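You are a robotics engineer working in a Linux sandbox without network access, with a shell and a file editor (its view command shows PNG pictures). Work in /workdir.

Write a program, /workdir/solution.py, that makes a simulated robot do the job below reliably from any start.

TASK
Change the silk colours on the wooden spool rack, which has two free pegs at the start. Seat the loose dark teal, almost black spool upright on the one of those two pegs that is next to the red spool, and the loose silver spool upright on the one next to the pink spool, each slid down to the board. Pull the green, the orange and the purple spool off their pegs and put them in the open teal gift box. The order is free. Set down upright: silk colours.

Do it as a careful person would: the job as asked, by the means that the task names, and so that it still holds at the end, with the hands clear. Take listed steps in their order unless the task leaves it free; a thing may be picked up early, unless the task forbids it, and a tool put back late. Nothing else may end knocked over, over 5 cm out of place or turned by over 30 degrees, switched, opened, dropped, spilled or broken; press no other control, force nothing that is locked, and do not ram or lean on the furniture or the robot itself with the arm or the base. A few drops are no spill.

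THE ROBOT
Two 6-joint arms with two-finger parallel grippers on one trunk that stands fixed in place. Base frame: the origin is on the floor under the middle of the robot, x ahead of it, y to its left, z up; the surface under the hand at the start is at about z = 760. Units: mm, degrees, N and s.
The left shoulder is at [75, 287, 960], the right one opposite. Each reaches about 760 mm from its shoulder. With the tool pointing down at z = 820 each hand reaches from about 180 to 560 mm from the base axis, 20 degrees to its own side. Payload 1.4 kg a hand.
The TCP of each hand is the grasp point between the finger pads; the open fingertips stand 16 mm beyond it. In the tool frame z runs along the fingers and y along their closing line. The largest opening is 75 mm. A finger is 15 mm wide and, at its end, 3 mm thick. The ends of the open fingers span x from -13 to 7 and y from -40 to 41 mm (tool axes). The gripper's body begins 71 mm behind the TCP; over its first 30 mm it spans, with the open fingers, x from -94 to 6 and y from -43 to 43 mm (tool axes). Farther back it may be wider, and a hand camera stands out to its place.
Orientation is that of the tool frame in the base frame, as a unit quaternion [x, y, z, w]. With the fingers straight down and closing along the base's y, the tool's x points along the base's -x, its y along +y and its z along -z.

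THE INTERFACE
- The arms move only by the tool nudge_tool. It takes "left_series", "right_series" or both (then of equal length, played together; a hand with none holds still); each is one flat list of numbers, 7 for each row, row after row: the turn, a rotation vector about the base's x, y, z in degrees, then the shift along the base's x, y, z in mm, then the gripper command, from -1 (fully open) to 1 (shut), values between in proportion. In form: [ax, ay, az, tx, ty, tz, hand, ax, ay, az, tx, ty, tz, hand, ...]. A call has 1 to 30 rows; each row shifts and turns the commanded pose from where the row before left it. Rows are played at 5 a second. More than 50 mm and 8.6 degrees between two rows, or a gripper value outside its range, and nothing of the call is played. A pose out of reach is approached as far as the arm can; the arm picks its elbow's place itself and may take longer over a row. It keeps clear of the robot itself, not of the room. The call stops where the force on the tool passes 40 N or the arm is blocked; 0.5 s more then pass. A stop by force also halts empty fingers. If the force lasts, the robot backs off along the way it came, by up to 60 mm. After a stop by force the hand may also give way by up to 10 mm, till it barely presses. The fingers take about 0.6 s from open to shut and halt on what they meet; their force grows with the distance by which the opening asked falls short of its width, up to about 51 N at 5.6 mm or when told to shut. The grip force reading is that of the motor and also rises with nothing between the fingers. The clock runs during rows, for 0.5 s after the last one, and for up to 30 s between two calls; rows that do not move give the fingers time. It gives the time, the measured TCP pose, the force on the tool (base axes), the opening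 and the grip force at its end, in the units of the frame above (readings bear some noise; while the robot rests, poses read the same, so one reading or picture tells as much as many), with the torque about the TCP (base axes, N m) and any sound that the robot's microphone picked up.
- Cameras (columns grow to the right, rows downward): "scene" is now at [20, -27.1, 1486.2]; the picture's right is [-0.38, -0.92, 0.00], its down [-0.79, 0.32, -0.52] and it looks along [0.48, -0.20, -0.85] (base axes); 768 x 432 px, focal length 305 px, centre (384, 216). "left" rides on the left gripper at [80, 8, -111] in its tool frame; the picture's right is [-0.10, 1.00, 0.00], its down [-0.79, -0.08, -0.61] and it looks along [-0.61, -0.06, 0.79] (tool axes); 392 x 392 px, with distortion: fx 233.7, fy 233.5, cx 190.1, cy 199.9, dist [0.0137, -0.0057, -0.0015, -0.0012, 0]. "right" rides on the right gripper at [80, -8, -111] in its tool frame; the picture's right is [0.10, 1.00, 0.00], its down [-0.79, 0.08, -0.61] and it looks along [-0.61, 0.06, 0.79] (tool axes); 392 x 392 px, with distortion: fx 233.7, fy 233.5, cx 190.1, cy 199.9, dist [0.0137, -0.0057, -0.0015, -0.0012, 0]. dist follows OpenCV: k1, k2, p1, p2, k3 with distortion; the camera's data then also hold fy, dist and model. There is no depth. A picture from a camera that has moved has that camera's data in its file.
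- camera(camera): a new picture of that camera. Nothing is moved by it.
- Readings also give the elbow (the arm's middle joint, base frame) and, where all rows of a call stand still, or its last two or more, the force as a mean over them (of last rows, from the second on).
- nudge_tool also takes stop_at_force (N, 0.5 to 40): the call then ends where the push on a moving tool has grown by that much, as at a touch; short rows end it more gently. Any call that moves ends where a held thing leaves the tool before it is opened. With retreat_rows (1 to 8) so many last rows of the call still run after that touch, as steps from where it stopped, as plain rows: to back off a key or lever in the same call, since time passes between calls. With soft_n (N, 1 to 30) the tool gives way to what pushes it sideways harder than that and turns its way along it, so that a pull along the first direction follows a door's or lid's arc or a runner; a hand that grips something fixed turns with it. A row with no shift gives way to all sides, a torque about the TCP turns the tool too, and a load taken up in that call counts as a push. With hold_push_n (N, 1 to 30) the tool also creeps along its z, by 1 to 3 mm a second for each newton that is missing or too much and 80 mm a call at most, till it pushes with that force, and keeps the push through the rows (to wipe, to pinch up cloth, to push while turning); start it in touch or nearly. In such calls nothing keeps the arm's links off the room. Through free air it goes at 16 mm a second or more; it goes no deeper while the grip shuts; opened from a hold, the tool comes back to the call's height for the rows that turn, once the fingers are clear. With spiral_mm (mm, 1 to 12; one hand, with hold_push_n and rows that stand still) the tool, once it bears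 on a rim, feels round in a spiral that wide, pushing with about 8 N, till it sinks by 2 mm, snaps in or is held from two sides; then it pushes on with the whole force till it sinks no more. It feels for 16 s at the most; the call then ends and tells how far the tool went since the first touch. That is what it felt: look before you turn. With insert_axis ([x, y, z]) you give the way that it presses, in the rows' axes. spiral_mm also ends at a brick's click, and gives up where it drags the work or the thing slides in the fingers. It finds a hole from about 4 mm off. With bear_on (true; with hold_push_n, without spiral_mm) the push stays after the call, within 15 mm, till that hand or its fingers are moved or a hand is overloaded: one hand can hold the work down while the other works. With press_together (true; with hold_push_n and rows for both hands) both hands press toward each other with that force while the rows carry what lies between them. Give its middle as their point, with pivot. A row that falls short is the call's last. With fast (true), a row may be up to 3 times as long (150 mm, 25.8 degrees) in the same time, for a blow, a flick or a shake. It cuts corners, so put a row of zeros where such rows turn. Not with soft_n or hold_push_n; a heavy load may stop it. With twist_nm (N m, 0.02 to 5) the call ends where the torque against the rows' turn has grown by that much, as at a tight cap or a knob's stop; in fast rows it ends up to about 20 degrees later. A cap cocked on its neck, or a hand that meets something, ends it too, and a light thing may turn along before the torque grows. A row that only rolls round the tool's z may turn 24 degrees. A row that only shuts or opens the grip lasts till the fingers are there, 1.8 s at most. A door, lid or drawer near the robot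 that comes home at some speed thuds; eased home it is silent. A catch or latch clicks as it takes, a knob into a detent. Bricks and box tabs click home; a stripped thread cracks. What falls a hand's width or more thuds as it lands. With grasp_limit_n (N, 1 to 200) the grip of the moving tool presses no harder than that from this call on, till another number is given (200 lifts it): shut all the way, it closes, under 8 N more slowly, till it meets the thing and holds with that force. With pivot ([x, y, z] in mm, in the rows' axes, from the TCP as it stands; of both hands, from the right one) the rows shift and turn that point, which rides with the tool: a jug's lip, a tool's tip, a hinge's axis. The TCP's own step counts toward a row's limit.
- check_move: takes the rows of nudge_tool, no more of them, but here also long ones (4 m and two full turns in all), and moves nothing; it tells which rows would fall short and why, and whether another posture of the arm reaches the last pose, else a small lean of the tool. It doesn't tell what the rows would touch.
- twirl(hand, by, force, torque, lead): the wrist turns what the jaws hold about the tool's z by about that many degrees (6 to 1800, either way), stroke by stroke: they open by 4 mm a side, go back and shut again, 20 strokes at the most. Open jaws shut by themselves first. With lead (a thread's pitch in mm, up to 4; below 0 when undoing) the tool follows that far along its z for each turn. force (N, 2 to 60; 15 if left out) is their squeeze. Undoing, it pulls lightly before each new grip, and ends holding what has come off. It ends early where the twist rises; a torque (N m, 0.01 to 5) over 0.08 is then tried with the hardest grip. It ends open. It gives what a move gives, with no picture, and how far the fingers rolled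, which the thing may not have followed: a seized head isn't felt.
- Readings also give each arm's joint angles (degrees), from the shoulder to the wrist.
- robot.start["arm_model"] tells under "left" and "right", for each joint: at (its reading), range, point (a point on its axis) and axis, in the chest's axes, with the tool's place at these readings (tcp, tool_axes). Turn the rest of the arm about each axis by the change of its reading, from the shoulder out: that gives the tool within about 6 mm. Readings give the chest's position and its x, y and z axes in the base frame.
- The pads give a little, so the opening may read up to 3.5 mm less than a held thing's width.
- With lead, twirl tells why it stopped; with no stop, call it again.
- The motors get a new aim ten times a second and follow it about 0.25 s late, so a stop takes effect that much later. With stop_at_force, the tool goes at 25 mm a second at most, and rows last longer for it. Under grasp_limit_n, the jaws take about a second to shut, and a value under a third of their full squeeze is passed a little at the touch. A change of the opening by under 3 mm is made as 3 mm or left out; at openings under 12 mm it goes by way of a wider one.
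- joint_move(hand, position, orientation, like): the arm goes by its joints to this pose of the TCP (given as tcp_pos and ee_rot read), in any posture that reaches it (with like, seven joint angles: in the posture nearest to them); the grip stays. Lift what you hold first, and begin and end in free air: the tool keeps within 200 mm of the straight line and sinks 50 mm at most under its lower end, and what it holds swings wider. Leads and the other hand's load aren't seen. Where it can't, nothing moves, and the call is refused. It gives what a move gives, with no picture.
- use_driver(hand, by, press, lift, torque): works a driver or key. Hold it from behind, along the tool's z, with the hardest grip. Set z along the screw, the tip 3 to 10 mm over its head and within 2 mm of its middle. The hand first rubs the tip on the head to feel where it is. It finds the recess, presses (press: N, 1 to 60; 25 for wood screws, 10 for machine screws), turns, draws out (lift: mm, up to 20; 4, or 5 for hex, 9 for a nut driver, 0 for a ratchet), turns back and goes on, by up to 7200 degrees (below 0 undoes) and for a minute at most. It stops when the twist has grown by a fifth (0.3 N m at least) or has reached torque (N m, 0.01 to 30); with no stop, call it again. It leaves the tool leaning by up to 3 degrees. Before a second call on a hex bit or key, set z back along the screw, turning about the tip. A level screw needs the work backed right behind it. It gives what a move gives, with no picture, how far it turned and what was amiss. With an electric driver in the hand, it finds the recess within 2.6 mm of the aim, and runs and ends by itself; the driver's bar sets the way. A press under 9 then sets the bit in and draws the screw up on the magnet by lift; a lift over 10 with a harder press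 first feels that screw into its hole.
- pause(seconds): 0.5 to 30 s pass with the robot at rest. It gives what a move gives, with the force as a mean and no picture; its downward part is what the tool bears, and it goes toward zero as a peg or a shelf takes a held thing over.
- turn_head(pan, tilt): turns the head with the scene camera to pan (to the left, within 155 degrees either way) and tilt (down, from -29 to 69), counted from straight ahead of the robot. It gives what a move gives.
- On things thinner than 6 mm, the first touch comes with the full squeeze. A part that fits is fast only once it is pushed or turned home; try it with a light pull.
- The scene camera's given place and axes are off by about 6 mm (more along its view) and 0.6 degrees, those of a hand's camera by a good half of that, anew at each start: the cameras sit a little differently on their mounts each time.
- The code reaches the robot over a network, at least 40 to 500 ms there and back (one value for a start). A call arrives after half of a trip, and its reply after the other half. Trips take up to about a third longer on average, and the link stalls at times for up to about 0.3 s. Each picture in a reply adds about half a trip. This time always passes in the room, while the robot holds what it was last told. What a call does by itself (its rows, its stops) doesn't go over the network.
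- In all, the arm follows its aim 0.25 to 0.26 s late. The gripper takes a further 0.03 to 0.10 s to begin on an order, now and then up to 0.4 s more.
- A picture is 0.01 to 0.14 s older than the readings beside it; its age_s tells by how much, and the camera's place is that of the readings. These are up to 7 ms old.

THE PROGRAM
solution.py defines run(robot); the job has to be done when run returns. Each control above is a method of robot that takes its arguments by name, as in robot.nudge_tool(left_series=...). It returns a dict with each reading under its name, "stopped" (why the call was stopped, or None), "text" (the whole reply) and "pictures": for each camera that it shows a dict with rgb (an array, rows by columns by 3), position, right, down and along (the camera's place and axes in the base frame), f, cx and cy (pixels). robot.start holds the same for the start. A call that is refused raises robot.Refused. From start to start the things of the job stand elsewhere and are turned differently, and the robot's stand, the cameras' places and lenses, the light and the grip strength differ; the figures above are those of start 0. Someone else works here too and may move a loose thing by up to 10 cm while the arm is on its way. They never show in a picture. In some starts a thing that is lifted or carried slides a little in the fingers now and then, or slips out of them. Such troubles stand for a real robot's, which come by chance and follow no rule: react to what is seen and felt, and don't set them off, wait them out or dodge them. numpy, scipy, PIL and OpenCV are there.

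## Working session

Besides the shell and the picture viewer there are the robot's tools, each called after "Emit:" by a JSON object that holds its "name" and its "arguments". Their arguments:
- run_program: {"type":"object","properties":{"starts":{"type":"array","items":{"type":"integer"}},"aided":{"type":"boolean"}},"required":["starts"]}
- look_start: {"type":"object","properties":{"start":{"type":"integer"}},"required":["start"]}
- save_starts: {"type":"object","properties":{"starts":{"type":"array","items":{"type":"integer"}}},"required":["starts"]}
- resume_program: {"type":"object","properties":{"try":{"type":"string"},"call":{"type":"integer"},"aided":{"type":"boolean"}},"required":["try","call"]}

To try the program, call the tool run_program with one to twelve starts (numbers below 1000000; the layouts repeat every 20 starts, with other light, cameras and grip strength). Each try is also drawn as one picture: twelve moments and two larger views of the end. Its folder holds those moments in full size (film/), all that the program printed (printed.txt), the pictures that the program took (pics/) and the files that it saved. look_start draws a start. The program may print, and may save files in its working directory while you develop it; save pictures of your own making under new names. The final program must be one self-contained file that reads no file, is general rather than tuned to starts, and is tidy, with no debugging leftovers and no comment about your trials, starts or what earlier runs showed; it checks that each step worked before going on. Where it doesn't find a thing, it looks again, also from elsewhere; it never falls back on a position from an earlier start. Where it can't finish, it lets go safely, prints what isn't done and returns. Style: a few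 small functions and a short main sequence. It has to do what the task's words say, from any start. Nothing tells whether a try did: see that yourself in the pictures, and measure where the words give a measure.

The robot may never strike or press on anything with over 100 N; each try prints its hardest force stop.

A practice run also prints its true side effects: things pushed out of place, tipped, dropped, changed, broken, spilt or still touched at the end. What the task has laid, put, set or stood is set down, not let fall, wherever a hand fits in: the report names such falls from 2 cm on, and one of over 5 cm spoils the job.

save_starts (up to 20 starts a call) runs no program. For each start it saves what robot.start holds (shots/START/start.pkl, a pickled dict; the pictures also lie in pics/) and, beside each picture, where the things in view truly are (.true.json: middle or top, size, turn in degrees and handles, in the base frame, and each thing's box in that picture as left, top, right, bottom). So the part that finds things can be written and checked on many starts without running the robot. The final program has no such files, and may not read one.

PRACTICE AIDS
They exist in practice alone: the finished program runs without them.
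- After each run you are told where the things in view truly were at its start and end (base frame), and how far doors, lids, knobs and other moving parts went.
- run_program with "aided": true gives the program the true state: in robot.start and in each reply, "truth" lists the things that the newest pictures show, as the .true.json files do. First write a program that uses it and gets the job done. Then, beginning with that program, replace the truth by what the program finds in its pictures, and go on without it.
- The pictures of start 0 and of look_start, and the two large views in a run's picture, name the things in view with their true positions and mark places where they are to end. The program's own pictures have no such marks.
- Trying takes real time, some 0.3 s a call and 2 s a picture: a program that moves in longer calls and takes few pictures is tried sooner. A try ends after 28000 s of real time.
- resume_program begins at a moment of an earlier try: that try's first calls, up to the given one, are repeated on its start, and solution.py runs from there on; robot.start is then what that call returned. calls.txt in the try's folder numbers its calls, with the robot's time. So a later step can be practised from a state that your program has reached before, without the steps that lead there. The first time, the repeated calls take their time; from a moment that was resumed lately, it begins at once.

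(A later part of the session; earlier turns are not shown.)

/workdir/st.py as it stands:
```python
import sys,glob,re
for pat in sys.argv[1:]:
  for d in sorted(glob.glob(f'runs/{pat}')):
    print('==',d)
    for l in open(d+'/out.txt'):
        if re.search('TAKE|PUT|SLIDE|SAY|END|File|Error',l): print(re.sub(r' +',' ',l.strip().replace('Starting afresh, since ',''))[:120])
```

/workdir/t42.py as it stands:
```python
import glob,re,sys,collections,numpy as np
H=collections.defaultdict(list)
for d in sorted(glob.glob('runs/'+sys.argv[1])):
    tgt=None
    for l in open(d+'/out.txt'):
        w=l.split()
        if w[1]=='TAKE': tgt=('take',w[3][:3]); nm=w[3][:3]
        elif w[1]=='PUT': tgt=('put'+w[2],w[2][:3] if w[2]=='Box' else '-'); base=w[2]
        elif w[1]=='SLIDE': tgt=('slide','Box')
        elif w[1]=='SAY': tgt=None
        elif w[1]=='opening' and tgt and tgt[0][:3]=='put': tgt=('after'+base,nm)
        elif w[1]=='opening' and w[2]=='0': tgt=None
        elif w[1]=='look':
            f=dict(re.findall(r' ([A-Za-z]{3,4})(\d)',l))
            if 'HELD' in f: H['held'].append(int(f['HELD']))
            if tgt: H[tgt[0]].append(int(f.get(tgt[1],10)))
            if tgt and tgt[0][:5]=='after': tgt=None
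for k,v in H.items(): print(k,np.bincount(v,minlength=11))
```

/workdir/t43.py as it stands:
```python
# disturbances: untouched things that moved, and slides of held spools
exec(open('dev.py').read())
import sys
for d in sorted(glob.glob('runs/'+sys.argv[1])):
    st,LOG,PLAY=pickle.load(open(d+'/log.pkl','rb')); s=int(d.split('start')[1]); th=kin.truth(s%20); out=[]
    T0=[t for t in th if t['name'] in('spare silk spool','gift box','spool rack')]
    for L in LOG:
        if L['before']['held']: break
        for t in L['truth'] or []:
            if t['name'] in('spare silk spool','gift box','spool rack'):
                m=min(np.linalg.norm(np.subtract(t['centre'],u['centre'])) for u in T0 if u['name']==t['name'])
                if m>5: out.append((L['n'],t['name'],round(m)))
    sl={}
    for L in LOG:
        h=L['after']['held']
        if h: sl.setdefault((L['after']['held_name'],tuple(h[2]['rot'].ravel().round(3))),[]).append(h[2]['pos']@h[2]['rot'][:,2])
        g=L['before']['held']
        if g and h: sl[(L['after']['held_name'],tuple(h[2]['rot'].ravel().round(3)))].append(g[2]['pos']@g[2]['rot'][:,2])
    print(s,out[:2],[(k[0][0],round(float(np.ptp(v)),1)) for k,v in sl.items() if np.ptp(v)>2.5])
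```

Emit:
{"name": "run_program", "arguments": {"starts": [72,79,65,66,68,71,73,74,75,76,78,61], "aided": true}}

```text
start 72: the program ran to its end; ended at 1006 s after 613 calls; force stops 0; side effects: none; picture: runs/012_start72/film.png
truly, at the start (base frame, mm): spare silk spool middle [532.0, 64.0, 788.0], turned 7.0 degrees; second front peg top [600.0, -49.0, 774.0], turned -135.0 degrees; spare silk spool middle [419.0, -112.0, 788.0], turned 149.0 degrees; fourth front peg top [532.0, -117.0, 774.0], turned -135.0 degrees; silk thread spool middle [611.0, -127.0, 802.0], turned -119.0 degrees; gift box middle [742.0, 27.0, 796.0], turned -40.0 degrees; silk thread spool middle [679.0, -59.0, 802.0], turned 147.0 degrees; silk thread spool middle [641.0, -93.0, 802.0], turned -166.0 degrees; silk thread spool middle [464.0, -183.0, 802.0], turned 100.0 degrees; silk thread spool middle [498.0, -153.0, 802.0], turned 53.0 degrees; silk thread spool middle [508.0, -228.0, 802.0], turned 22.0 degrees; silk thread spool middle [541.0, -196.0, 802.0], turned -25.0 degrees; glue cap middle [543.0, -262.0, 779.0], turned 49.0 degrees; silk thread spool middle [576.0, -159.0, 802.0], turned -72.0 degrees; silk thread spool middle [568.0, -83.0, 802.0], turned -41.0 degrees; spool rack middle [571.0, -122.0, 791.0], turned -135.0 degrees
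truly, at the end (base frame, mm): spare silk spool middle [599.0, -48.0, 802.0], turned -11.0 degrees; second front peg top [600.0, -49.0, 774.0], turned -135.0 degrees; spare silk spool middle [528.0, -119.0, 802.0], turned 160.0 degrees; fourth front peg top [532.0, -117.0, 774.0], turned -135.0 degrees; silk thread spool middle [747.0, 12.0, 791.0], turned -82.0 degrees; gift box middle [728.0, 33.0, 796.0], turned -39.0 degrees; silk thread spool middle [706.0, 30.0, 791.0], turned 137.0 degrees; silk thread spool middle [739.0, 49.0, 791.0], turned -106.0 degrees; oval stone middle [327.0, -529.0, 765.0], turned -128.0 degrees; oval stone middle [348.0, -530.0, 765.0], turned -56.0 degrees; round stone middle [371.0, -524.0, 765.0], turned 12.0 degrees; stone tray middle [361.0, -537.0, 767.0], turned -135.0 degrees; round stone middle [367.0, -548.0, 765.0], turned 25.0 degrees; steel dish middle [463.0, -619.0, 776.0], turned -135.0 degrees; glue gun switch middle [183.0, -778.0, 791.0], slid to 0.0 (shut 0.0, open 8.0); glue gun trigger middle [221.0, -769.0, 776.0], turned to -0.0 degrees (shut 0.0, open 22.0)
truly, parts that move: glue gun switch slides from 0 (shut) to 8 (open) mm: 0 at the start, 0 to 0 on the way, 0 at the end; glue gun trigger turns from 0 (shut) to 22 (open) degrees: -0 at the start, -0 to -0 on the way, -0 at the end
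Starting afresh, since the hand camera shows something else than expected
All five spools are in their places.

start 79: the program ran to its end; ended at 608 s after 373 calls; force stops 0; side effects: none; picture: runs/012_start79/film.png
truly, at the start (base frame, mm): spare silk spool middle [465.0, -23.0, 788.0], turned 91.0 degrees; second front peg top [529.0, -49.0, 774.0], turned -135.0 degrees; spare silk spool middle [365.0, -28.0, 788.0], turned 149.0 degrees; fourth front peg top [461.0, -117.0, 774.0], turned -135.0 degrees; silk thread spool middle [540.0, -127.0, 802.0], turned -119.0 degrees; gift box middle [718.0, 91.0, 796.0], turned -110.0 degrees; silk thread spool middle [609.0, -59.0, 802.0], turned 147.0 degrees; silk thread spool middle [571.0, -93.0, 802.0], turned -166.0 degrees; silk thread spool middle [393.0, -183.0, 802.0], turned 100.0 degrees; silk thread spool middle [427.0, -153.0, 802.0], turned 53.0 degrees; silk thread spool middle [437.0, -228.0, 802.0], turned 22.0 degrees; silk thread spool middle [470.0, -196.0, 802.0], turned -25.0 degrees; silk thread spool middle [506.0, -159.0, 802.0], turned -72.0 degrees; silk thread spool middle [498.0, -83.0, 802.0], turned -41.0 degrees; glue cap middle [473.0, -262.0, 779.0], turned 49.0 degrees; spool rack middle [500.0, -122.0, 791.0], turned -135.0 degrees
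truly, at the end (base frame, mm): spare silk spool middle [527.0, -50.0, 802.0], turned 69.0 degrees; second front peg top [529.0, -49.0, 774.0], turned -135.0 degrees; spare silk spool middle [460.0, -118.0, 802.0], turned 120.0 degrees; fourth front peg top [461.0, -117.0, 774.0], turned -135.0 degrees; silk thread spool middle [734.0, 109.0, 791.0], turned -63.0 degrees; gift box middle [701.0, 92.0, 796.0], turned -108.0 degrees; silk thread spool middle [707.0, 91.0, 791.0], turned 162.0 degrees; silk thread spool middle [724.0, 62.0, 791.0], turned -171.0 degrees; oval stone middle [257.0, -529.0, 765.0], turned -128.0 degrees; oval stone middle [277.0, -530.0, 765.0], turned -56.0 degrees; round stone middle [312.0, -496.0, 765.0], turned -10.0 degrees; round stone middle [307.0, -509.0, 765.0], turned -59.0 degrees; round stone middle [300.0, -524.0, 765.0], turned 12.0 degrees; oval stone middle [282.0, -547.0, 765.0], turned -125.0 degrees; stone tray middle [290.0, -537.0, 767.0], turned -135.0 degrees; round stone middle [296.0, -548.0, 765.0], turned 25.0 degrees
All five spools are in their places.

start 65: the program ran to its end; ended at 543 s after 342 calls; force stops 0; side effects: none; picture: runs/012_start65/film.png
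truly, at the start (base frame, mm): spare silk spool middle [471.0, -23.0, 788.0], turned 54.0 degrees; second front peg top [494.0, -84.0, 774.0], turned -135.0 degrees; spare silk spool middle [374.0, -88.0, 788.0], turned -66.0 degrees; fourth front peg top [426.0, -152.0, 774.0], turned -135.0 degrees; silk thread spool middle [505.0, -162.0, 802.0], turned -119.0 degrees; gift box middle [562.0, 115.0, 796.0], turned 132.0 degrees; silk thread spool middle [573.0, -94.0, 802.0], turned 147.0 degrees; silk thread spool middle [535.0, -129.0, 802.0], turned -166.0 degrees; silk thread spool middle [358.0, -218.0, 802.0], turned 100.0 degrees; silk thread spool middle [392.0, -189.0, 802.0], turned 53.0 degrees; silk thread spool middle [402.0, -264.0, 802.0], turned 22.0 degrees; silk thread spool middle [435.0, -231.0, 802.0], turned -25.0 degrees; silk thread spool middle [470.0, -194.0, 802.0], turned -72.0 degrees; glue cap middle [437.0, -297.0, 779.0], turned 49.0 degrees; silk thread spool middle [462.0, -118.0, 802.0], turned -41.0 degrees; spool rack middle [465.0, -157.0, 791.0], turned -135.0 degrees
truly, at the end (base frame, mm): spare silk spool middle [492.0, -85.0, 802.0], turned 46.0 degrees; second front peg top [494.0, -84.0, 774.0], turned -135.0 degrees; spare silk spool middle [424.0, -153.0, 802.0], turned -77.0 degrees; fourth front peg top [426.0, -152.0, 774.0], turned -135.0 degrees; silk thread spool middle [577.0, 134.0, 791.0], turned -33.0 degrees; gift box middle [564.0, 115.0, 796.0], turned 132.0 degrees; silk thread spool middle [568.0, 82.0, 791.0], turned 116.0 degrees; silk thread spool middle [560.0, 111.0, 791.0], turned -85.0 degrees; oval stone middle [221.0, -564.0, 765.0], turned -128.0 degrees; round stone middle [277.0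, -531.0, 765.0], turned -10.0 degrees; round stone middle [272.0, -545.0, 765.0], turned -59.0 degrees; oval stone middle [241.0, -565.0, 765.0], turned -56.0 degrees; stone tray middle [255.0, -573.0, 767.0], turned -135.0 degrees; oval stone middle [247.0, -582.0, 765.0], turned -125.0 degrees; oval stone middle [286.0, -568.0, 765.0], turned -12.0 degrees; oval stone middle [301.0, -556.0, 765.0], turned -102.0 degrees
Starting afresh, since the left hand's way down is blocked
All five spools are in their places.

start 66: the program ran to its end; ended at 532 s after 315 calls; force stops 0; side effects: none; picture: runs/012_start66/film.png
truly, at the start (base frame, mm): spare silk spool middle [460.0, -16.0, 788.0], turned -168.0 degrees; second front peg top [529.0, -49.0, 774.0], turned -135.0 degrees; spare silk spool middle [373.0, -77.0, 788.0], turned 162.0 degrees; fourth front peg top [461.0, -117.0, 774.0], turned -135.0 degrees; silk thread spool middle [540.0, -127.0, 802.0], turned -119.0 degrees; gift box middle [597.0, 156.0, 796.0], turned 120.0 degrees; silk thread spool middle [609.0, -59.0, 802.0], turned 147.0 degrees; silk thread spool middle [571.0, -93.0, 802.0], turned -166.0 degrees; silk thread spool middle [393.0, -183.0, 802.0], turned 100.0 degrees; silk thread spool middle [427.0, -153.0, 802.0], turned 53.0 degrees; silk thread spool middle [437.0, -228.0, 802.0], turned 22.0 degrees; silk thread spool middle [470.0, -196.0, 802.0], turned -25.0 degrees; silk thread spool middle [506.0, -159.0, 802.0], turned -72.0 degrees; silk thread spool middle [498.0, -83.0, 802.0], turned -41.0 degrees; glue cap middle [473.0, -262.0, 779.0], turned 49.0 degrees; spool rack middle [500.0, -122.0, 791.0], turned -135.0 degrees
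truly, at the end (base frame, mm): spare silk spool middle [528.0, -50.0, 802.0], turned -175.0 degrees; second front peg top [529.0, -49.0, 774.0], turned -135.0 degrees; spare silk spool middle [461.0, -118.0, 802.0], turned 153.0 degrees; fourth front peg top [461.0, -117.0, 774.0], turned -135.0 degrees; silk thread spool middle [629.0, 151.0, 791.0], turned -70.0 degrees; gift box middle [597.0, 155.0, 796.0], turned 120.0 degrees; silk thread spool middle [598.0, 124.0, 791.0], turned 106.0 degrees; silk thread spool middle [606.0, 177.0, 791.0], turned -91.0 degrees; oval stone middle [257.0, -529.0, 765.0], turned -128.0 degrees; oval stone middle [277.0, -530.0, 765.0], turned -56.0 degrees; round stone middle [312.0, -496.0, 765.0], turned -10.0 degrees; round stone middle [307.0, -509.0, 765.0], turned -59.0 degrees; round stone middle [300.0, -524.0, 765.0], turned 12.0 degrees; stone tray middle [290.0, -537.0, 767.0], turned -135.0 degrees; round stone middle [296.0, -548.0, 765.0], turned 25.0 degrees; oval stone middle [321.0, -533.0, 765.0], turned -12.0 degrees
Starting afresh, since the spool is not where it should be
All five spools are in their places.

start 68: the program ran to its end; ended at 577 s after 312 calls; force stops 0; side effects: none; picture: runs/012_start68/film.png
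truly, at the start (base frame, mm): spare silk spool middle [406.0, 58.0, 788.0], turned -72.0 degrees; second front peg top [494.0, -13.0, 774.0], turned -135.0 degrees; spare silk spool middle [336.0, -1.0, 788.0], turned -118.0 degrees; fourth front peg top [426.0, -81.0, 774.0], turned -135.0 degrees; silk thread spool middle [505.0, -91.0, 802.0], turned -119.0 degrees; gift box middle [627.0, 175.0, 796.0], turned 145.0 degrees; silk thread spool middle [573.0, -24.0, 802.0], turned 147.0 degrees; silk thread spool middle [535.0, -58.0, 802.0], turned -166.0 degrees; silk thread spool middle [358.0, -147.0, 802.0], turned 100.0 degrees; silk thread spool middle [392.0, -118.0, 802.0], turned 53.0 degrees; silk thread spool middle [402.0, -193.0, 802.0], turned 22.0 degrees; silk thread spool middle [435.0, -161.0, 802.0], turned -25.0 degrees; silk thread spool middle [462.0, -48.0, 802.0], turned -41.0 degrees; silk thread spool middle [470.0, -124.0, 802.0], turned -72.0 degrees; spool rack middle [465.0, -86.0, 791.0], turned -135.0 degrees; silk thread spool middle [529.0, 19.0, 802.0], turned -135.0 degrees
truly, at the end (base frame, mm): spare silk spool middle [494.0, -14.0, 802.0], turned -77.0 degrees; second front peg top [494.0, -13.0, 774.0], turned -135.0 degrees; spare silk spool middle [424.0, -82.0, 802.0], turned -136.0 degrees; fourth front peg top [426.0, -81.0, 774.0], turned -135.0 degrees; silk thread spool middle [635.0, 143.0, 791.0], turned -138.0 degrees; gift box middle [627.0, 175.0, 796.0], turned 145.0 degrees; silk thread spool middle [610.0, 168.0, 791.0], turned 132.0 degrees; silk thread spool middle [646.0, 185.0, 791.0], turned -131.0 degrees; oval stone middle [221.0, -494.0, 765.0], turned -128.0 degrees; round stone middle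 [277.0, -461.0, 765.0], turned -10.0 degrees; oval stone middle [241.0, -495.0, 765.0], turned -56.0 degrees; round stone middle [272.0, -474.0, 765.0], turned -59.0 degrees; round stone middle [264.0, -489.0, 765.0], turned 12.0 degrees; stone tray middle [255.0, -502.0, 767.0], turned -135.0 degrees; oval stone middle [247.0, -512.0, 765.0], turned -125.0 degrees; round stone middle [261.0, -513.0, 765.0], turned 25.0 degrees
truly, parts that move: kitchen scale tare button slides from 0 (shut) to 2 (open) mm: -0 at the start, -0 to -0 on the way, -0 at the end
All five spools are in their places.

start 71: the program ran to its end; ended at 566 s after 310 calls; force stops 0; side effects: none; picture: runs/012_start71/film.png
truly, at the start (base frame, mm): spare silk spool middle [408.0, -6.0, 788.0], turned 166.0 degrees; second front peg top [494.0, -84.0, 774.0], turned -135.0 degrees; spare silk spool middle [336.0, -149.0, 788.0], turned -105.0 degrees; fourth front peg top [426.0, -152.0, 774.0], turned -135.0 degrees; silk thread spool middle [505.0, -162.0, 802.0], turned -119.0 degrees; gift box middle [564.0, 65.0, 796.0], turned -140.0 degrees; silk thread spool middle [573.0, -94.0, 802.0], turned 147.0 degrees; silk thread spool middle [535.0, -129.0, 802.0], turned -166.0 degrees; silk thread spool middle [358.0, -218.0, 802.0], turned 100.0 degrees; silk thread spool middle [392.0, -189.0, 802.0], turned 53.0 degrees; silk thread spool middle [402.0, -264.0, 802.0], turned 22.0 degrees; silk thread spool middle [435.0, -231.0, 802.0], turned -25.0 degrees; silk thread spool middle [470.0, -194.0, 802.0], turned -72.0 degrees; silk thread spool middle [462.0, -118.0, 802.0], turned -41.0 degrees; glue cap middle [437.0, -297.0, 779.0],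 turned 49.0 degrees; spool rack middle [465.0, -157.0, 791.0], turned -135.0 degrees
truly, at the end (base frame, mm): spare silk spool middle [492.0, -85.0, 802.0], turned 153.0 degrees; second front peg top [494.0, -84.0, 774.0], turned -135.0 degrees; spare silk spool middle [424.0, -153.0, 802.0], turned -112.0 degrees; fourth front peg top [426.0, -152.0, 774.0], turned -135.0 degrees; silk thread spool middle [593.0, 60.0, 791.0], turned -111.0 degrees; gift box middle [564.0, 66.0, 796.0], turned -141.0 degrees; silk thread spool middle [564.0, 88.0, 791.0], turned -164.0 degrees; silk thread spool middle [558.0, 43.0, 791.0], turned 162.0 degrees; round stone middle [277.0, -531.0, 765.0], turned -10.0 degrees; oval stone middle [221.0, -564.0, 765.0], turned -128.0 degrees; oval stone middle [241.0, -565.0, 765.0], turned -56.0 degrees; round stone middle [264.0, -559.0, 765.0], turned 12.0 degrees; stone tray middle [255.0, -573.0, 767.0], turned -135.0 degrees; oval stone middle [247.0, -582.0, 765.0], turned -125.0 degrees; round stone middle [261.0, -583.0, 765.0], turned 25.0 degrees; silk thread spool middle [402.0, -264.0, 802.0], turned 22.0 degrees
All five spools are in their places.

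start 73: the program ran to its end; ended at 515 s after 312 calls; force stops 0; side effects: none; picture: runs/012_start73/film.png
truly, at the start (base frame, mm): spare silk spool middle [470.0, 74.0, 788.0], turned -152.0 degrees; second front peg top [564.0, -13.0, 774.0], turned -135.0 degrees; spare silk spool middle [383.0, -71.0, 788.0], turned -66.0 degrees; fourth front peg top [497.0, -81.0, 774.0], turned -135.0 degrees; silk thread spool middle [575.0, -91.0, 802.0], turned -119.0 degrees; gift box middle [603.0, 169.0, 796.0], turned -124.0 degrees; silk thread spool middle [644.0, -24.0, 802.0], turned 147.0 degrees; silk thread spool middle [606.0, -58.0, 802.0], turned -166.0 degrees; silk thread spool middle [428.0, -147.0, 802.0], turned 100.0 degrees; silk thread spool middle [462.0, -118.0, 802.0], turned 53.0 degrees; silk thread spool middle [473.0, -193.0, 802.0], turned 22.0 degrees; silk thread spool middle [505.0, -161.0, 802.0], turned -25.0 degrees; glue cap middle [508.0, -226.0, 779.0], turned 49.0 degrees; silk thread spool middle [541.0, -124.0, 802.0], turned -72.0 degrees; silk thread spool middle [533.0, -48.0, 802.0], turned -41.0 degrees; spool rack middle [535.0, -86.0, 791.0], turned -135.0 degrees
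truly, at the end (base frame, mm): spare silk spool middle [563.0, -14.0, 802.0], turned -165.0 degrees; second front peg top [564.0, -13.0, 774.0], turned -135.0 degrees; spare silk spool middle [493.0, -83.0, 802.0], turned -74.0 degrees; fourth front peg top [497.0, -81.0, 774.0], turned -135.0 degrees; silk thread spool middle [613.0, 138.0, 791.0], turned -144.0 degrees; gift box middle [603.0, 169.0, 796.0], turned -123.0 degrees; silk thread spool middle [604.0, 168.0, 791.0], turned 151.0 degrees; silk thread spool middle [634.0, 180.0, 791.0], turned -98.0 degrees; oval stone middle [292.0, -494.0, 765.0], turned -128.0 degrees; oval stone middle [312.0, -495.0, 765.0], turned -56.0 degrees; oval stone middle [318.0, -512.0, 765.0], turned -125.0 degrees; round stone middle [335.0, -489.0, 765.0], turned 12.0 degrees; stone tray middle [325.0, -502.0, 767.0], turned -135.0 degrees; round stone middle [348.0, -461.0, 765.0], turned -10.0 degrees; round stone middle [331.0, -513.0, 765.0], turned 25.0 degrees; round stone middle [361.0, -513.0, 765.0], turned -66.0 degrees
truly, parts that move: glue gun trigger turns from 0 (shut) to 22 (open) degrees: -0 at the start, -0 to -0 on the way, -0 at the end
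All five spools are in their places.

start 74: the program ran to its end; ended at 584 s after 327 calls; force stops 0; side effects: none; picture: runs/012_start74/film.png
truly, at the start (base frame, mm): spare silk spool middle [443.0, 103.0, 788.0], turned -47.0 degrees; second front peg top [529.0, 22.0, 774.0], turned -135.0 degrees; spare silk spool middle [345.0, -23.0, 788.0], turned 71.0 degrees; fourth front peg top [461.0, -46.0, 774.0], turned -135.0 degrees; silk thread spool middle [540.0, -56.0, 802.0], turned -119.0 degrees; gift box middle [655.0, 163.0, 796.0], turned -97.0 degrees; silk thread spool middle [609.0, 12.0, 802.0], turned 147.0 degrees; silk thread spool middle [571.0, -23.0, 802.0], turned -166.0 degrees; silk thread spool middle [393.0, -112.0, 802.0], turned 100.0 degrees; silk thread spool middle [427.0, -83.0, 802.0], turned 53.0 degrees; silk thread spool middle [437.0, -158.0, 802.0], turned 22.0 degrees; silk thread spool middle [470.0, -125.0, 802.0], turned -25.0 degrees; silk thread spool middle [506.0, -88.0, 802.0], turned -72.0 degrees; silk thread spool middle [498.0, -12.0, 802.0], turned -41.0 degrees; spool rack middle [500.0, -51.0, 791.0], turned -135.0 degrees; silk thread spool middle [564.0, 54.0, 802.0], turned -135.0 degrees
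truly, at the end (base frame, mm): spare silk spool middle [527.0, 23.0, 802.0], turned -62.0 degrees; second front peg top [529.0, 22.0, 774.0], turned -135.0 degrees; spare silk spool middle [463.0, -46.0, 802.0], turned 59.0 degrees; fourth front peg top [461.0, -46.0, 774.0], turned -135.0 degrees; silk thread spool middle [675.0, 141.0, 791.0], turned -108.0 degrees; gift box middle [656.0, 164.0, 796.0], turned -97.0 degrees; silk thread spool middle [645.0, 160.0, 791.0], turned 175.0 degrees; silk thread spool middle [678.0, 182.0, 791.0], turned -123.0 degrees; oval stone middle [257.0, -458.0, 765.0], turned -128.0 degrees; oval stone middle [277.0, -459.0, 765.0], turned -56.0 degrees; oval stone middle [282.0, -476.0, 765.0], turned -125.0 degrees; stone tray middle [290.0, -467.0, 767.0], turned -135.0 degrees; round stone middle [300.0, -453.0, 765.0], turned 12.0 degrees; round stone middle [296.0, -477.0, 765.0], turned 25.0 degrees; round stone middle [307.0, -439.0, 765.0], turned -59.0 degrees; round stone middle [312.0, -425.0, 765.0], turned -10.0 degrees
truly, parts that move: glue gun trigger turns from 0 (shut) to 22 (open) degrees: -0 at the start, -0 to -0 on the way, -0 at the end; glue stick slides from 0 (shut) to 55 (open) mm: 0 at the start, 0 to 0 on the way, 0 at the end
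All five spools are in their places.

start 75: the program ran to its end; ended at 544 s after 359 calls; force stops 0; side effects: none; picture: runs/012_start75/film.png
truly, at the start (base frame, mm): spare silk spool middle [444.0, 74.0, 788.0], turned 7.0 degrees; second front peg top [494.0, -14.0, 774.0], turned -135.0 degrees; spare silk spool middle [313.0, 12.0, 788.0], turned 37.0 degrees; fourth front peg top [426.0, -81.0, 774.0], turned -135.0 degrees; silk thread spool middle [505.0, -92.0, 802.0], turned -119.0 degrees; gift box middle [640.0, 127.0, 796.0], turned 39.0 degrees; silk thread spool middle [573.0, -24.0, 802.0], turned 147.0 degrees; silk thread spool middle [535.0, -58.0, 802.0], turned -166.0 degrees; silk thread spool middle [358.0, -147.0, 802.0], turned 100.0 degrees; silk thread spool middle [392.0, -118.0, 802.0], turned 53.0 degrees; silk thread spool middle [402.0, -193.0, 802.0], turned 22.0 degrees; silk thread spool middle [435.0, -161.0, 802.0], turned -25.0 degrees; silk thread spool middle [462.0, -48.0, 802.0], turned -41.0 degrees; silk thread spool middle [470.0, -124.0, 802.0], turned -72.0 degrees; spool rack middle [465.0, -86.0, 791.0], turned -135.0 degrees; silk thread spool middle [529.0, 19.0, 802.0], turned -135.0 degrees
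truly, at the end (base frame, mm): spare silk spool middle [493.0, -15.0, 802.0], turned -2.0 degrees; second front peg top [494.0, -14.0, 774.0], turned -135.0 degrees; spare silk spool middle [425.0, -82.0, 802.0], turned 17.0 degrees; fourth front peg top [426.0, -82.0, 774.0], turned -135.0 degrees; silk thread spool middle [670.0, 120.0, 791.0], turned -108.0 degrees; gift box middle [643.0, 126.0, 796.0], turned 39.0 degrees; silk thread spool middle [647.0, 144.0, 791.0], turned 139.0 degrees; silk thread spool middle [630.0, 109.0, 791.0], turned 162.0 degrees; oval stone middle [221.0, -494.0, 765.0], turned -128.0 degrees; oval stone middle [241.0, -495.0, 765.0], turned -56.0 degrees; round stone middle [277.0, -461.0, 765.0], turned -10.0 degrees; round stone middle [272.0, -474.0, 765.0], turned -59.0 degrees; round stone middle [264.0, -489.0, 765.0], turned 12.0 degrees; oval stone middle [247.0, -512.0, 765.0], turned -125.0 degrees; stone tray middle [255.0, -502.0, 767.0], turned -135.0 degrees; round stone middle [261.0, -513.0, 765.0], turned 25.0 degrees
truly, parts that move: glue gun trigger turns from 0 (shut) to 22 (open) degrees: -0 at the start, -0 to -0 on the way, -0 at the end; kitchen scale tare button slides from 0 (shut) to 2 (open) mm: -0 at the start, -0 to -0 on the way, -0 at the end
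Starting afresh, since a place is out of the left arm's reach
All five spools are in their places.

start 76: the program ran to its end; ended at 512 s after 333 calls; force stops 0; side effects: none; picture: runs/012_start76/film.png
truly, at the start (base frame, mm): spare silk spool middle [515.0, 46.0, 788.0], turned 63.0 degrees; second front peg top [529.0, -49.0, 774.0], turned -135.0 degrees; spare silk spool middle [355.0, -58.0, 788.0], turned -60.0 degrees; fourth front peg top [461.0, -117.0, 774.0], turned -135.0 degrees; silk thread spool middle [540.0, -127.0, 802.0], turned -119.0 degrees; gift box middle [638.0, 141.0, 796.0], turned 9.0 degrees; silk thread spool middle [609.0, -59.0, 802.0], turned 147.0 degrees; silk thread spool middle [571.0, -93.0, 802.0], turned -166.0 degrees; silk thread spool middle [393.0, -183.0, 802.0], turned 100.0 degrees; silk thread spool middle [427.0, -153.0, 802.0], turned 53.0 degrees; silk thread spool middle [437.0, -228.0, 802.0], turned 22.0 degrees; silk thread spool middle [470.0, -196.0, 802.0], turned -25.0 degrees; silk thread spool middle [506.0, -159.0, 802.0], turned -72.0 degrees; glue cap middle [473.0, -262.0, 779.0], turned 49.0 degrees; silk thread spool middle [498.0, -83.0, 802.0], turned -41.0 degrees; spool rack middle [500.0, -122.0, 791.0], turned -135.0 degrees
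truly, at the end (base frame, mm): spare silk spool middle [528.0, -50.0, 802.0], turned 63.0 degrees; second front peg top [529.0, -49.0, 774.0], turned -135.0 degrees; spare silk spool middle [462.0, -116.0, 802.0], turned -74.0 degrees; fourth front peg top [461.0, -117.0, 774.0], turned -135.0 degrees; silk thread spool middle [665.0, 121.0, 791.0], turned -117.0 degrees; gift box middle [637.0, 141.0, 796.0], turned 9.0 degrees; silk thread spool middle [637.0, 131.0, 791.0], turned -171.0 degrees; silk thread spool middle [656.0, 159.0, 791.0], turned -114.0 degrees; oval stone middle [257.0, -529.0, 765.0], turned -128.0 degrees; oval stone middle [277.0, -530.0, 765.0], turned -56.0 degrees; round stone middle [312.0, -496.0, 765.0], turned -10.0 degrees; round stone middle [307.0, -509.0, 765.0], turned -59.0 degrees; round stone middle [300.0, -524.0, 765.0], turned 12.0 degrees; oval stone middle [282.0, -547.0, 765.0], turned -125.0 degrees; stone tray middle [290.0, -537.0, 767.0], turned -135.0 degrees; round stone middle [296.0, -548.0, 765.0], turned 25.0 degrees
truly, parts that move: kitchen scale tare button slides from 0 (shut) to 2 (open) mm: -0 at the start, -0 to -0 on the way, -0 at the end
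Starting afresh, since the spool is not where it should be
All five spools are in their places.

start 78: the program ran to its end; ended at 633 s after 326 calls; force stops 0; side effects: none; picture: runs/012_start78/film.png
truly, at the start (base frame, mm): spare silk spool middle [555.0, 125.0, 788.0], turned 125.0 degrees; second front peg top [564.0, -13.0, 774.0], turned -135.0 degrees; spare silk spool middle [400.0, -79.0, 788.0], turned 133.0 degrees; fourth front peg top [497.0, -81.0, 774.0], turned -135.0 degrees; silk thread spool middle [575.0, -91.0, 802.0], turned -119.0 degrees; gift box middle [634.0, 199.0, 796.0], turned -95.0 degrees; silk thread spool middle [644.0, -24.0, 802.0], turned 147.0 degrees; silk thread spool middle [606.0, -58.0, 802.0], turned -166.0 degrees; silk thread spool middle [428.0, -147.0, 802.0], turned 100.0 degrees; silk thread spool middle [462.0, -118.0, 802.0], turned 53.0 degrees; silk thread spool middle [473.0, -193.0, 802.0], turned 22.0 degrees; silk thread spool middle [505.0, -161.0, 802.0], turned -25.0 degrees; silk thread spool middle [541.0, -124.0, 802.0], turned -72.0 degrees; silk thread spool middle [533.0, -48.0, 802.0], turned -41.0 degrees; glue cap middle [508.0, -226.0, 779.0], turned 49.0 degrees; spool rack middle [535.0, -86.0, 791.0], turned -135.0 degrees
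truly, at the end (base frame, mm): spare silk spool middle [566.0, -14.0, 802.0], turned 107.0 degrees; second front peg top [564.0, -13.0, 774.0], turned -135.0 degrees; spare silk spool middle [496.0, -81.0, 802.0], turned 125.0 degrees; fourth front peg top [497.0, -81.0, 774.0], turned -135.0 degrees; silk thread spool middle [657.0, 178.0, 791.0], turned -119.0 degrees; gift box middle [635.0, 199.0, 796.0], turned -95.0 degrees; silk thread spool middle [635.0, 194.0, 791.0], turned 179.0 degrees; silk thread spool middle [653.0, 218.0, 791.0], turned -119.0 degrees; oval stone middle [292.0, -494.0, 765.0], turned -128.0 degrees; oval stone middle [312.0, -495.0, 765.0], turned -56.0 degrees; oval stone middle [318.0, -512.0, 765.0], turned -125.0 degrees; round stone middle [335.0, -489.0, 765.0], turned 12.0 degrees; round stone middle [342.0, -474.0, 765.0], turned -59.0 degrees; stone tray middle [325.0, -502.0, 767.0], turned -135.0 degrees; round stone middle [331.0, -513.0, 765.0], turned 25.0 degrees; oval stone middle [356.0, -498.0, 765.0], turned -12.0 degrees
Starting afresh, since the left hand's way down is blocked
All five spools are in their places.

start 61: the program ran to its end; ended at 578 s after 306 calls; force stops 0; side effects: none; picture: runs/012_start61/film.png
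truly, at the start (base frame, mm): spare silk spool middle [482.0, 89.0, 788.0], turned -95.0 degrees; second front peg top [494.0, -14.0, 774.0], turned -135.0 degrees; spare silk spool middle [349.0, -62.0, 788.0], turned 18.0 degrees; fourth front peg top [426.0, -81.0, 774.0], turned -135.0 degrees; silk thread spool middle [505.0, -92.0, 802.0], turned -119.0 degrees; gift box middle [520.0, 171.0, 796.0], turned -46.0 degrees; silk thread spool middle [573.0, -24.0, 802.0], turned 147.0 degrees; silk thread spool middle [535.0, -58.0, 802.0], turned -166.0 degrees; silk thread spool middle [358.0, -147.0, 802.0], turned 100.0 degrees; silk thread spool middle [392.0, -118.0, 802.0], turned 53.0 degrees; silk thread spool middle [402.0, -193.0, 802.0], turned 22.0 degrees; silk thread spool middle [435.0, -161.0, 802.0], turned -25.0 degrees; silk thread spool middle [462.0, -48.0, 802.0], turned -41.0 degrees; silk thread spool middle [470.0, -124.0, 802.0], turned -72.0 degrees; spool rack middle [465.0, -86.0, 791.0], turned -135.0 degrees; glue cap middle [437.0, -226.0, 779.0], turned 49.0 degrees
truly, at the end (base frame, mm): spare silk spool middle [493.0, -12.0, 802.0], turned -164.0 degrees; second front peg top [494.0, -14.0, 774.0], turned -135.0 degrees; spare silk spool middle [427.0, -82.0, 802.0], turned 11.0 degrees; fourth front peg top [426.0, -81.0, 774.0], turned -135.0 degrees; silk thread spool middle [531.0, 146.0, 791.0], turned -130.0 degrees; gift box middle [521.0, 171.0, 796.0], turned -46.0 degrees; silk thread spool middle [531.0, 195.0, 791.0], turned -136.0 degrees; silk thread spool middle [507.0, 171.0, 791.0], turned 178.0 degrees; oval stone middle [221.0, -494.0, 765.0], turned -128.0 degrees; oval stone middle [241.0, -495.0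, 765.0], turned -56.0 degrees; round stone middle [277.0, -461.0, 765.0], turned -10.0 degrees; round stone middle [272.0, -474.0, 765.0], turned -59.0 degrees; round stone middle [264.0, -489.0, 765.0], turned 12.0 degrees; oval stone middle [247.0, -512.0, 765.0], turned -125.0 degrees; stone tray middle [255.0, -502.0, 767.0], turned -135.0 degrees; round stone middle [261.0, -513.0, 765.0], turned 25.0 degrees
truly, parts that move: glue gun trigger turns from 0 (shut) to 22 (open) degrees: -0 at the start, -0 to -0 on the way, -0 at the end
All five spools are in their places.
```

```bash
cd /workdir; for s in 72 65 66 75 76 78; do echo == $s; grep -B3 "SAY Starting" runs/012_start$s/out.txt | cut -c1-150 | sed 's/  */ /g'; n=$(grep "SAY Starting" runs/012_start$s/out.txt | head -1 | sed 's/\[\([0-9]*\)\].*/\1/'); python3 st.py 012_start$s | awk -F'[][]' -v n=$n '$2<=n' | grep -E "TAKE|PUT|SLIDE" | tail -2; done; python3 t43.py '012_*' | tr '\n' ';'
```

```text
== 72
[519] PUT Box [655.1 95.6 763. ] [-20. 10. 3.] -54 t 853.1
[521] look l [637.8 100.3 887.8] d [-12.9 0. -21. ] HELD9 Boa8 Box9 Peg9 sil8 tea9 red9 pur9 ora7 held [31.5 -0. 42.8] 40.9 op 27.7
[525] look l [659.8 102.3 895.6] d [7.8 4. 6.2] HELD9 Boa0 Box3 Peg7 tea4 red4 pur4 ora2 held [31.4 -0. 42.7] 40.9 op 27.7
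[525] SAY Starting afresh, since the hand camera shows something else than expected
[491] TAKE left green 41 -26 [589.4 42.4 760. ] t 805.8
[519] PUT Box [655.1 95.6 763. ] [-20. 10. 3.] -54 t 853.1
== 65
[285] look l [587.6 96.7 914.2] d [-0.2 0.1 -0. ] HELD7 Boa8 Box9 Peg8 Peg8 pin9 red9 tea8 sil9 ora8 held [33.5 -0. 36.1] 49.4 op 26.7
[291] look l [587.2 97.2 890. ] d [ 0.3 -0.4 -0.5] HELD8 Boa9 Box9 Peg9 Peg7 pin6 red9 tea8 sil8 pur6 ora5 held [33.5 -0. 36.1] 49.4 op 26.7
[297] look l [586.8 97.2 854.3] d [ 0.2 -0.1 0.8] Boa9 Box9 Peg9 Peg6 pin9 red9 tea9 sil8 pur6 ora9 held [33.5 -0. 36.1] 49.4 op 26.7
[298] SAY Starting afresh, since the left hand's way down is blocked
[245] TAKE left green 49 -36 [589.4 -86.1 774. ] t 384.6
[281] PUT Box [586.6 88.8 763. ] [-15. -30. 3.] -67 t 448.3
== 66
[299] look l [585.2 117.8 831.3] d [-3. -4.5 1. ] Boa7 Box7 pin0 tea9 sil5 held [35.9 -0. 36.4] 52.5 op 26.2
[304] opening 32.7 -> 33.3 force 0.0 [588.2 124. 813.1]
[310] look l [591.1 128. 914.3] d [ 1.2 4. -1.8] Boa8 Box9 Peg7 Peg9 pin8 red9 tea9 sil8 pur9 gre1 
[310] SAY Starting afresh, since the spool is not where it should be
[243] TAKE left green 53 -34 [603.5 -66. 774. ] t 407.2
[281] PUT Box [588.4 114.7 763. ] [-20. -25. 3.] -76 t 476.1
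== 75
[239] PUT Box [640. 105.8 763. ] [-20. -15. 3.] -64 t 370.6
[241] look l [636.1 105.8 912.5] d [-2.3 -2.5 -0.1] HELD9 Boa5 Box9 Peg6 Peg9 gre9 red9 tea9 pur8 held [33.3 -0. 38.9] 45.1 op 27.1
[246] look l [640.3 109.3 924. ] d [-0.2 1.8 -1.4] HELD9 Boa6 Box9 Peg7 Peg9 gre9 red9 pur8 held [33.3 -0. 38.9] 45.1 op 27.1
[246] SAY Starting afresh, since a place is out of the left arm's reach
[204] TAKE left orange 45 -36 [542.5 -54.4 774. ] t 313.7
[239] PUT Box [640. 105.8 763. ] [-20. -15. 3.] -64 t 370.6
== 76
[70] TAKE right silver 13 39 [355.8 -63.2 760. ] t 111.4
[71] opening 41.1 -> 40.8 force 0.0 [532.1 -46.1 915.3]
[73] look r [353.7 -66.7 916.3] d [-0.5 -2. 1.4] Boa9 Box7 Peg8 pur9 ora9 gre9 pin9 sil3 tea7 
[73] SAY Starting afresh, since the spool is not where it should be
[44] PUT Peg [536. -44.3 774. ] [0. 0. 0.] 28 t 80.2
[70] TAKE right silver 13 39 [355.8 -63.2 760. ] t 111.4
== 78
[278] look l [611. 191.1 919.2] d [ 0. -0.4 0.2] HELD9 Box9 pur9 ora9 held [36.2 0. 37.2] 52.8 op 26.5
[283] look l [610.2 193. 893.2] d [-0.6 0.4 0.3] HELD9 Box9 pur9 ora9 held [36.2 0. 37.2] 52.8 op 26.5
[289] look l [611.6 192.7 858.6] d [0. 1. 1.] Box9 pur9 ora8 held [36.2 0. 37.2] 52.8 op 26.5
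[290] SAY Starting afresh, since the left hand's way down is blocked
[249] TAKE left green 53 -30 [629.6 -23.6 774. ] t 476.7
[274] PUT Box [619.1 192.4 763. ] [-5. -0. 3.] 2 t 531.1
61 [] [];65 [] [];66 [] [];68 [] [];71 [] [];72 [] [('s', 2.8)];73 [] [];74 [] [];75 [] [('g', 3.4)];76 [] [];78 [] [('o', 3.1)];79 [] [];
```

```bash
cd /workdir && OMP_NUM_THREADS=1 python3 t38.py '012_*' | grep held; python3 t42.py '012_*'
```

```text
('rack', 'gift', True) 33 held [ 0.29 -0.11  0.65] +- [1.29 0.42 0.37] at take [ 0.28  0.35 -0.5 ] +- [0.61 0.66 0.  ]
('rack', 'spoo', True) 3 held [-0.41 -0.24 -1.75] +- [1.11 0.25 1.53] at take [-0.19  0.27 -0.5 ] +- [0.34 0.51 0.  ]
('tabl', 'gift', True) 3 held [-1.11 -0.43  1.01] +- [0.17 0.2  0.15] at take [-1.52  0.47 -0.5 ] +- [0.44 0.64 0.  ]
('tabl', 'spoo', False) 24 held [-0.65 -0.21  0.35] +- [1.36 0.37 0.72] at take [ 0.18 -0.18 -0.5 ] +- [0.79 0.59 0.  ]
take [  0   0   0   1   0   1   2  17  80 201   8]
held [  0   0   0   0   1   7   1  25  58 112   0]
putPeg [  0   0   0   0   0   0   0   0   0   0 112]
afterPeg [0 0 0 0 0 0 6 6 7 5 0]
putBox [  0   0   0   1   0   0   1   7  27 153   0]
afterBox [ 0  1  0  0  2  0  6  4 12 11  0]
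slide [ 0  0  0  0  0  0  1  1  4 14  0]
putBoard [0 0 0 0 0 0 0 0 0 0 9]
afterBoard [0 0 0 0 0 0 0 0 1 2 0]
```

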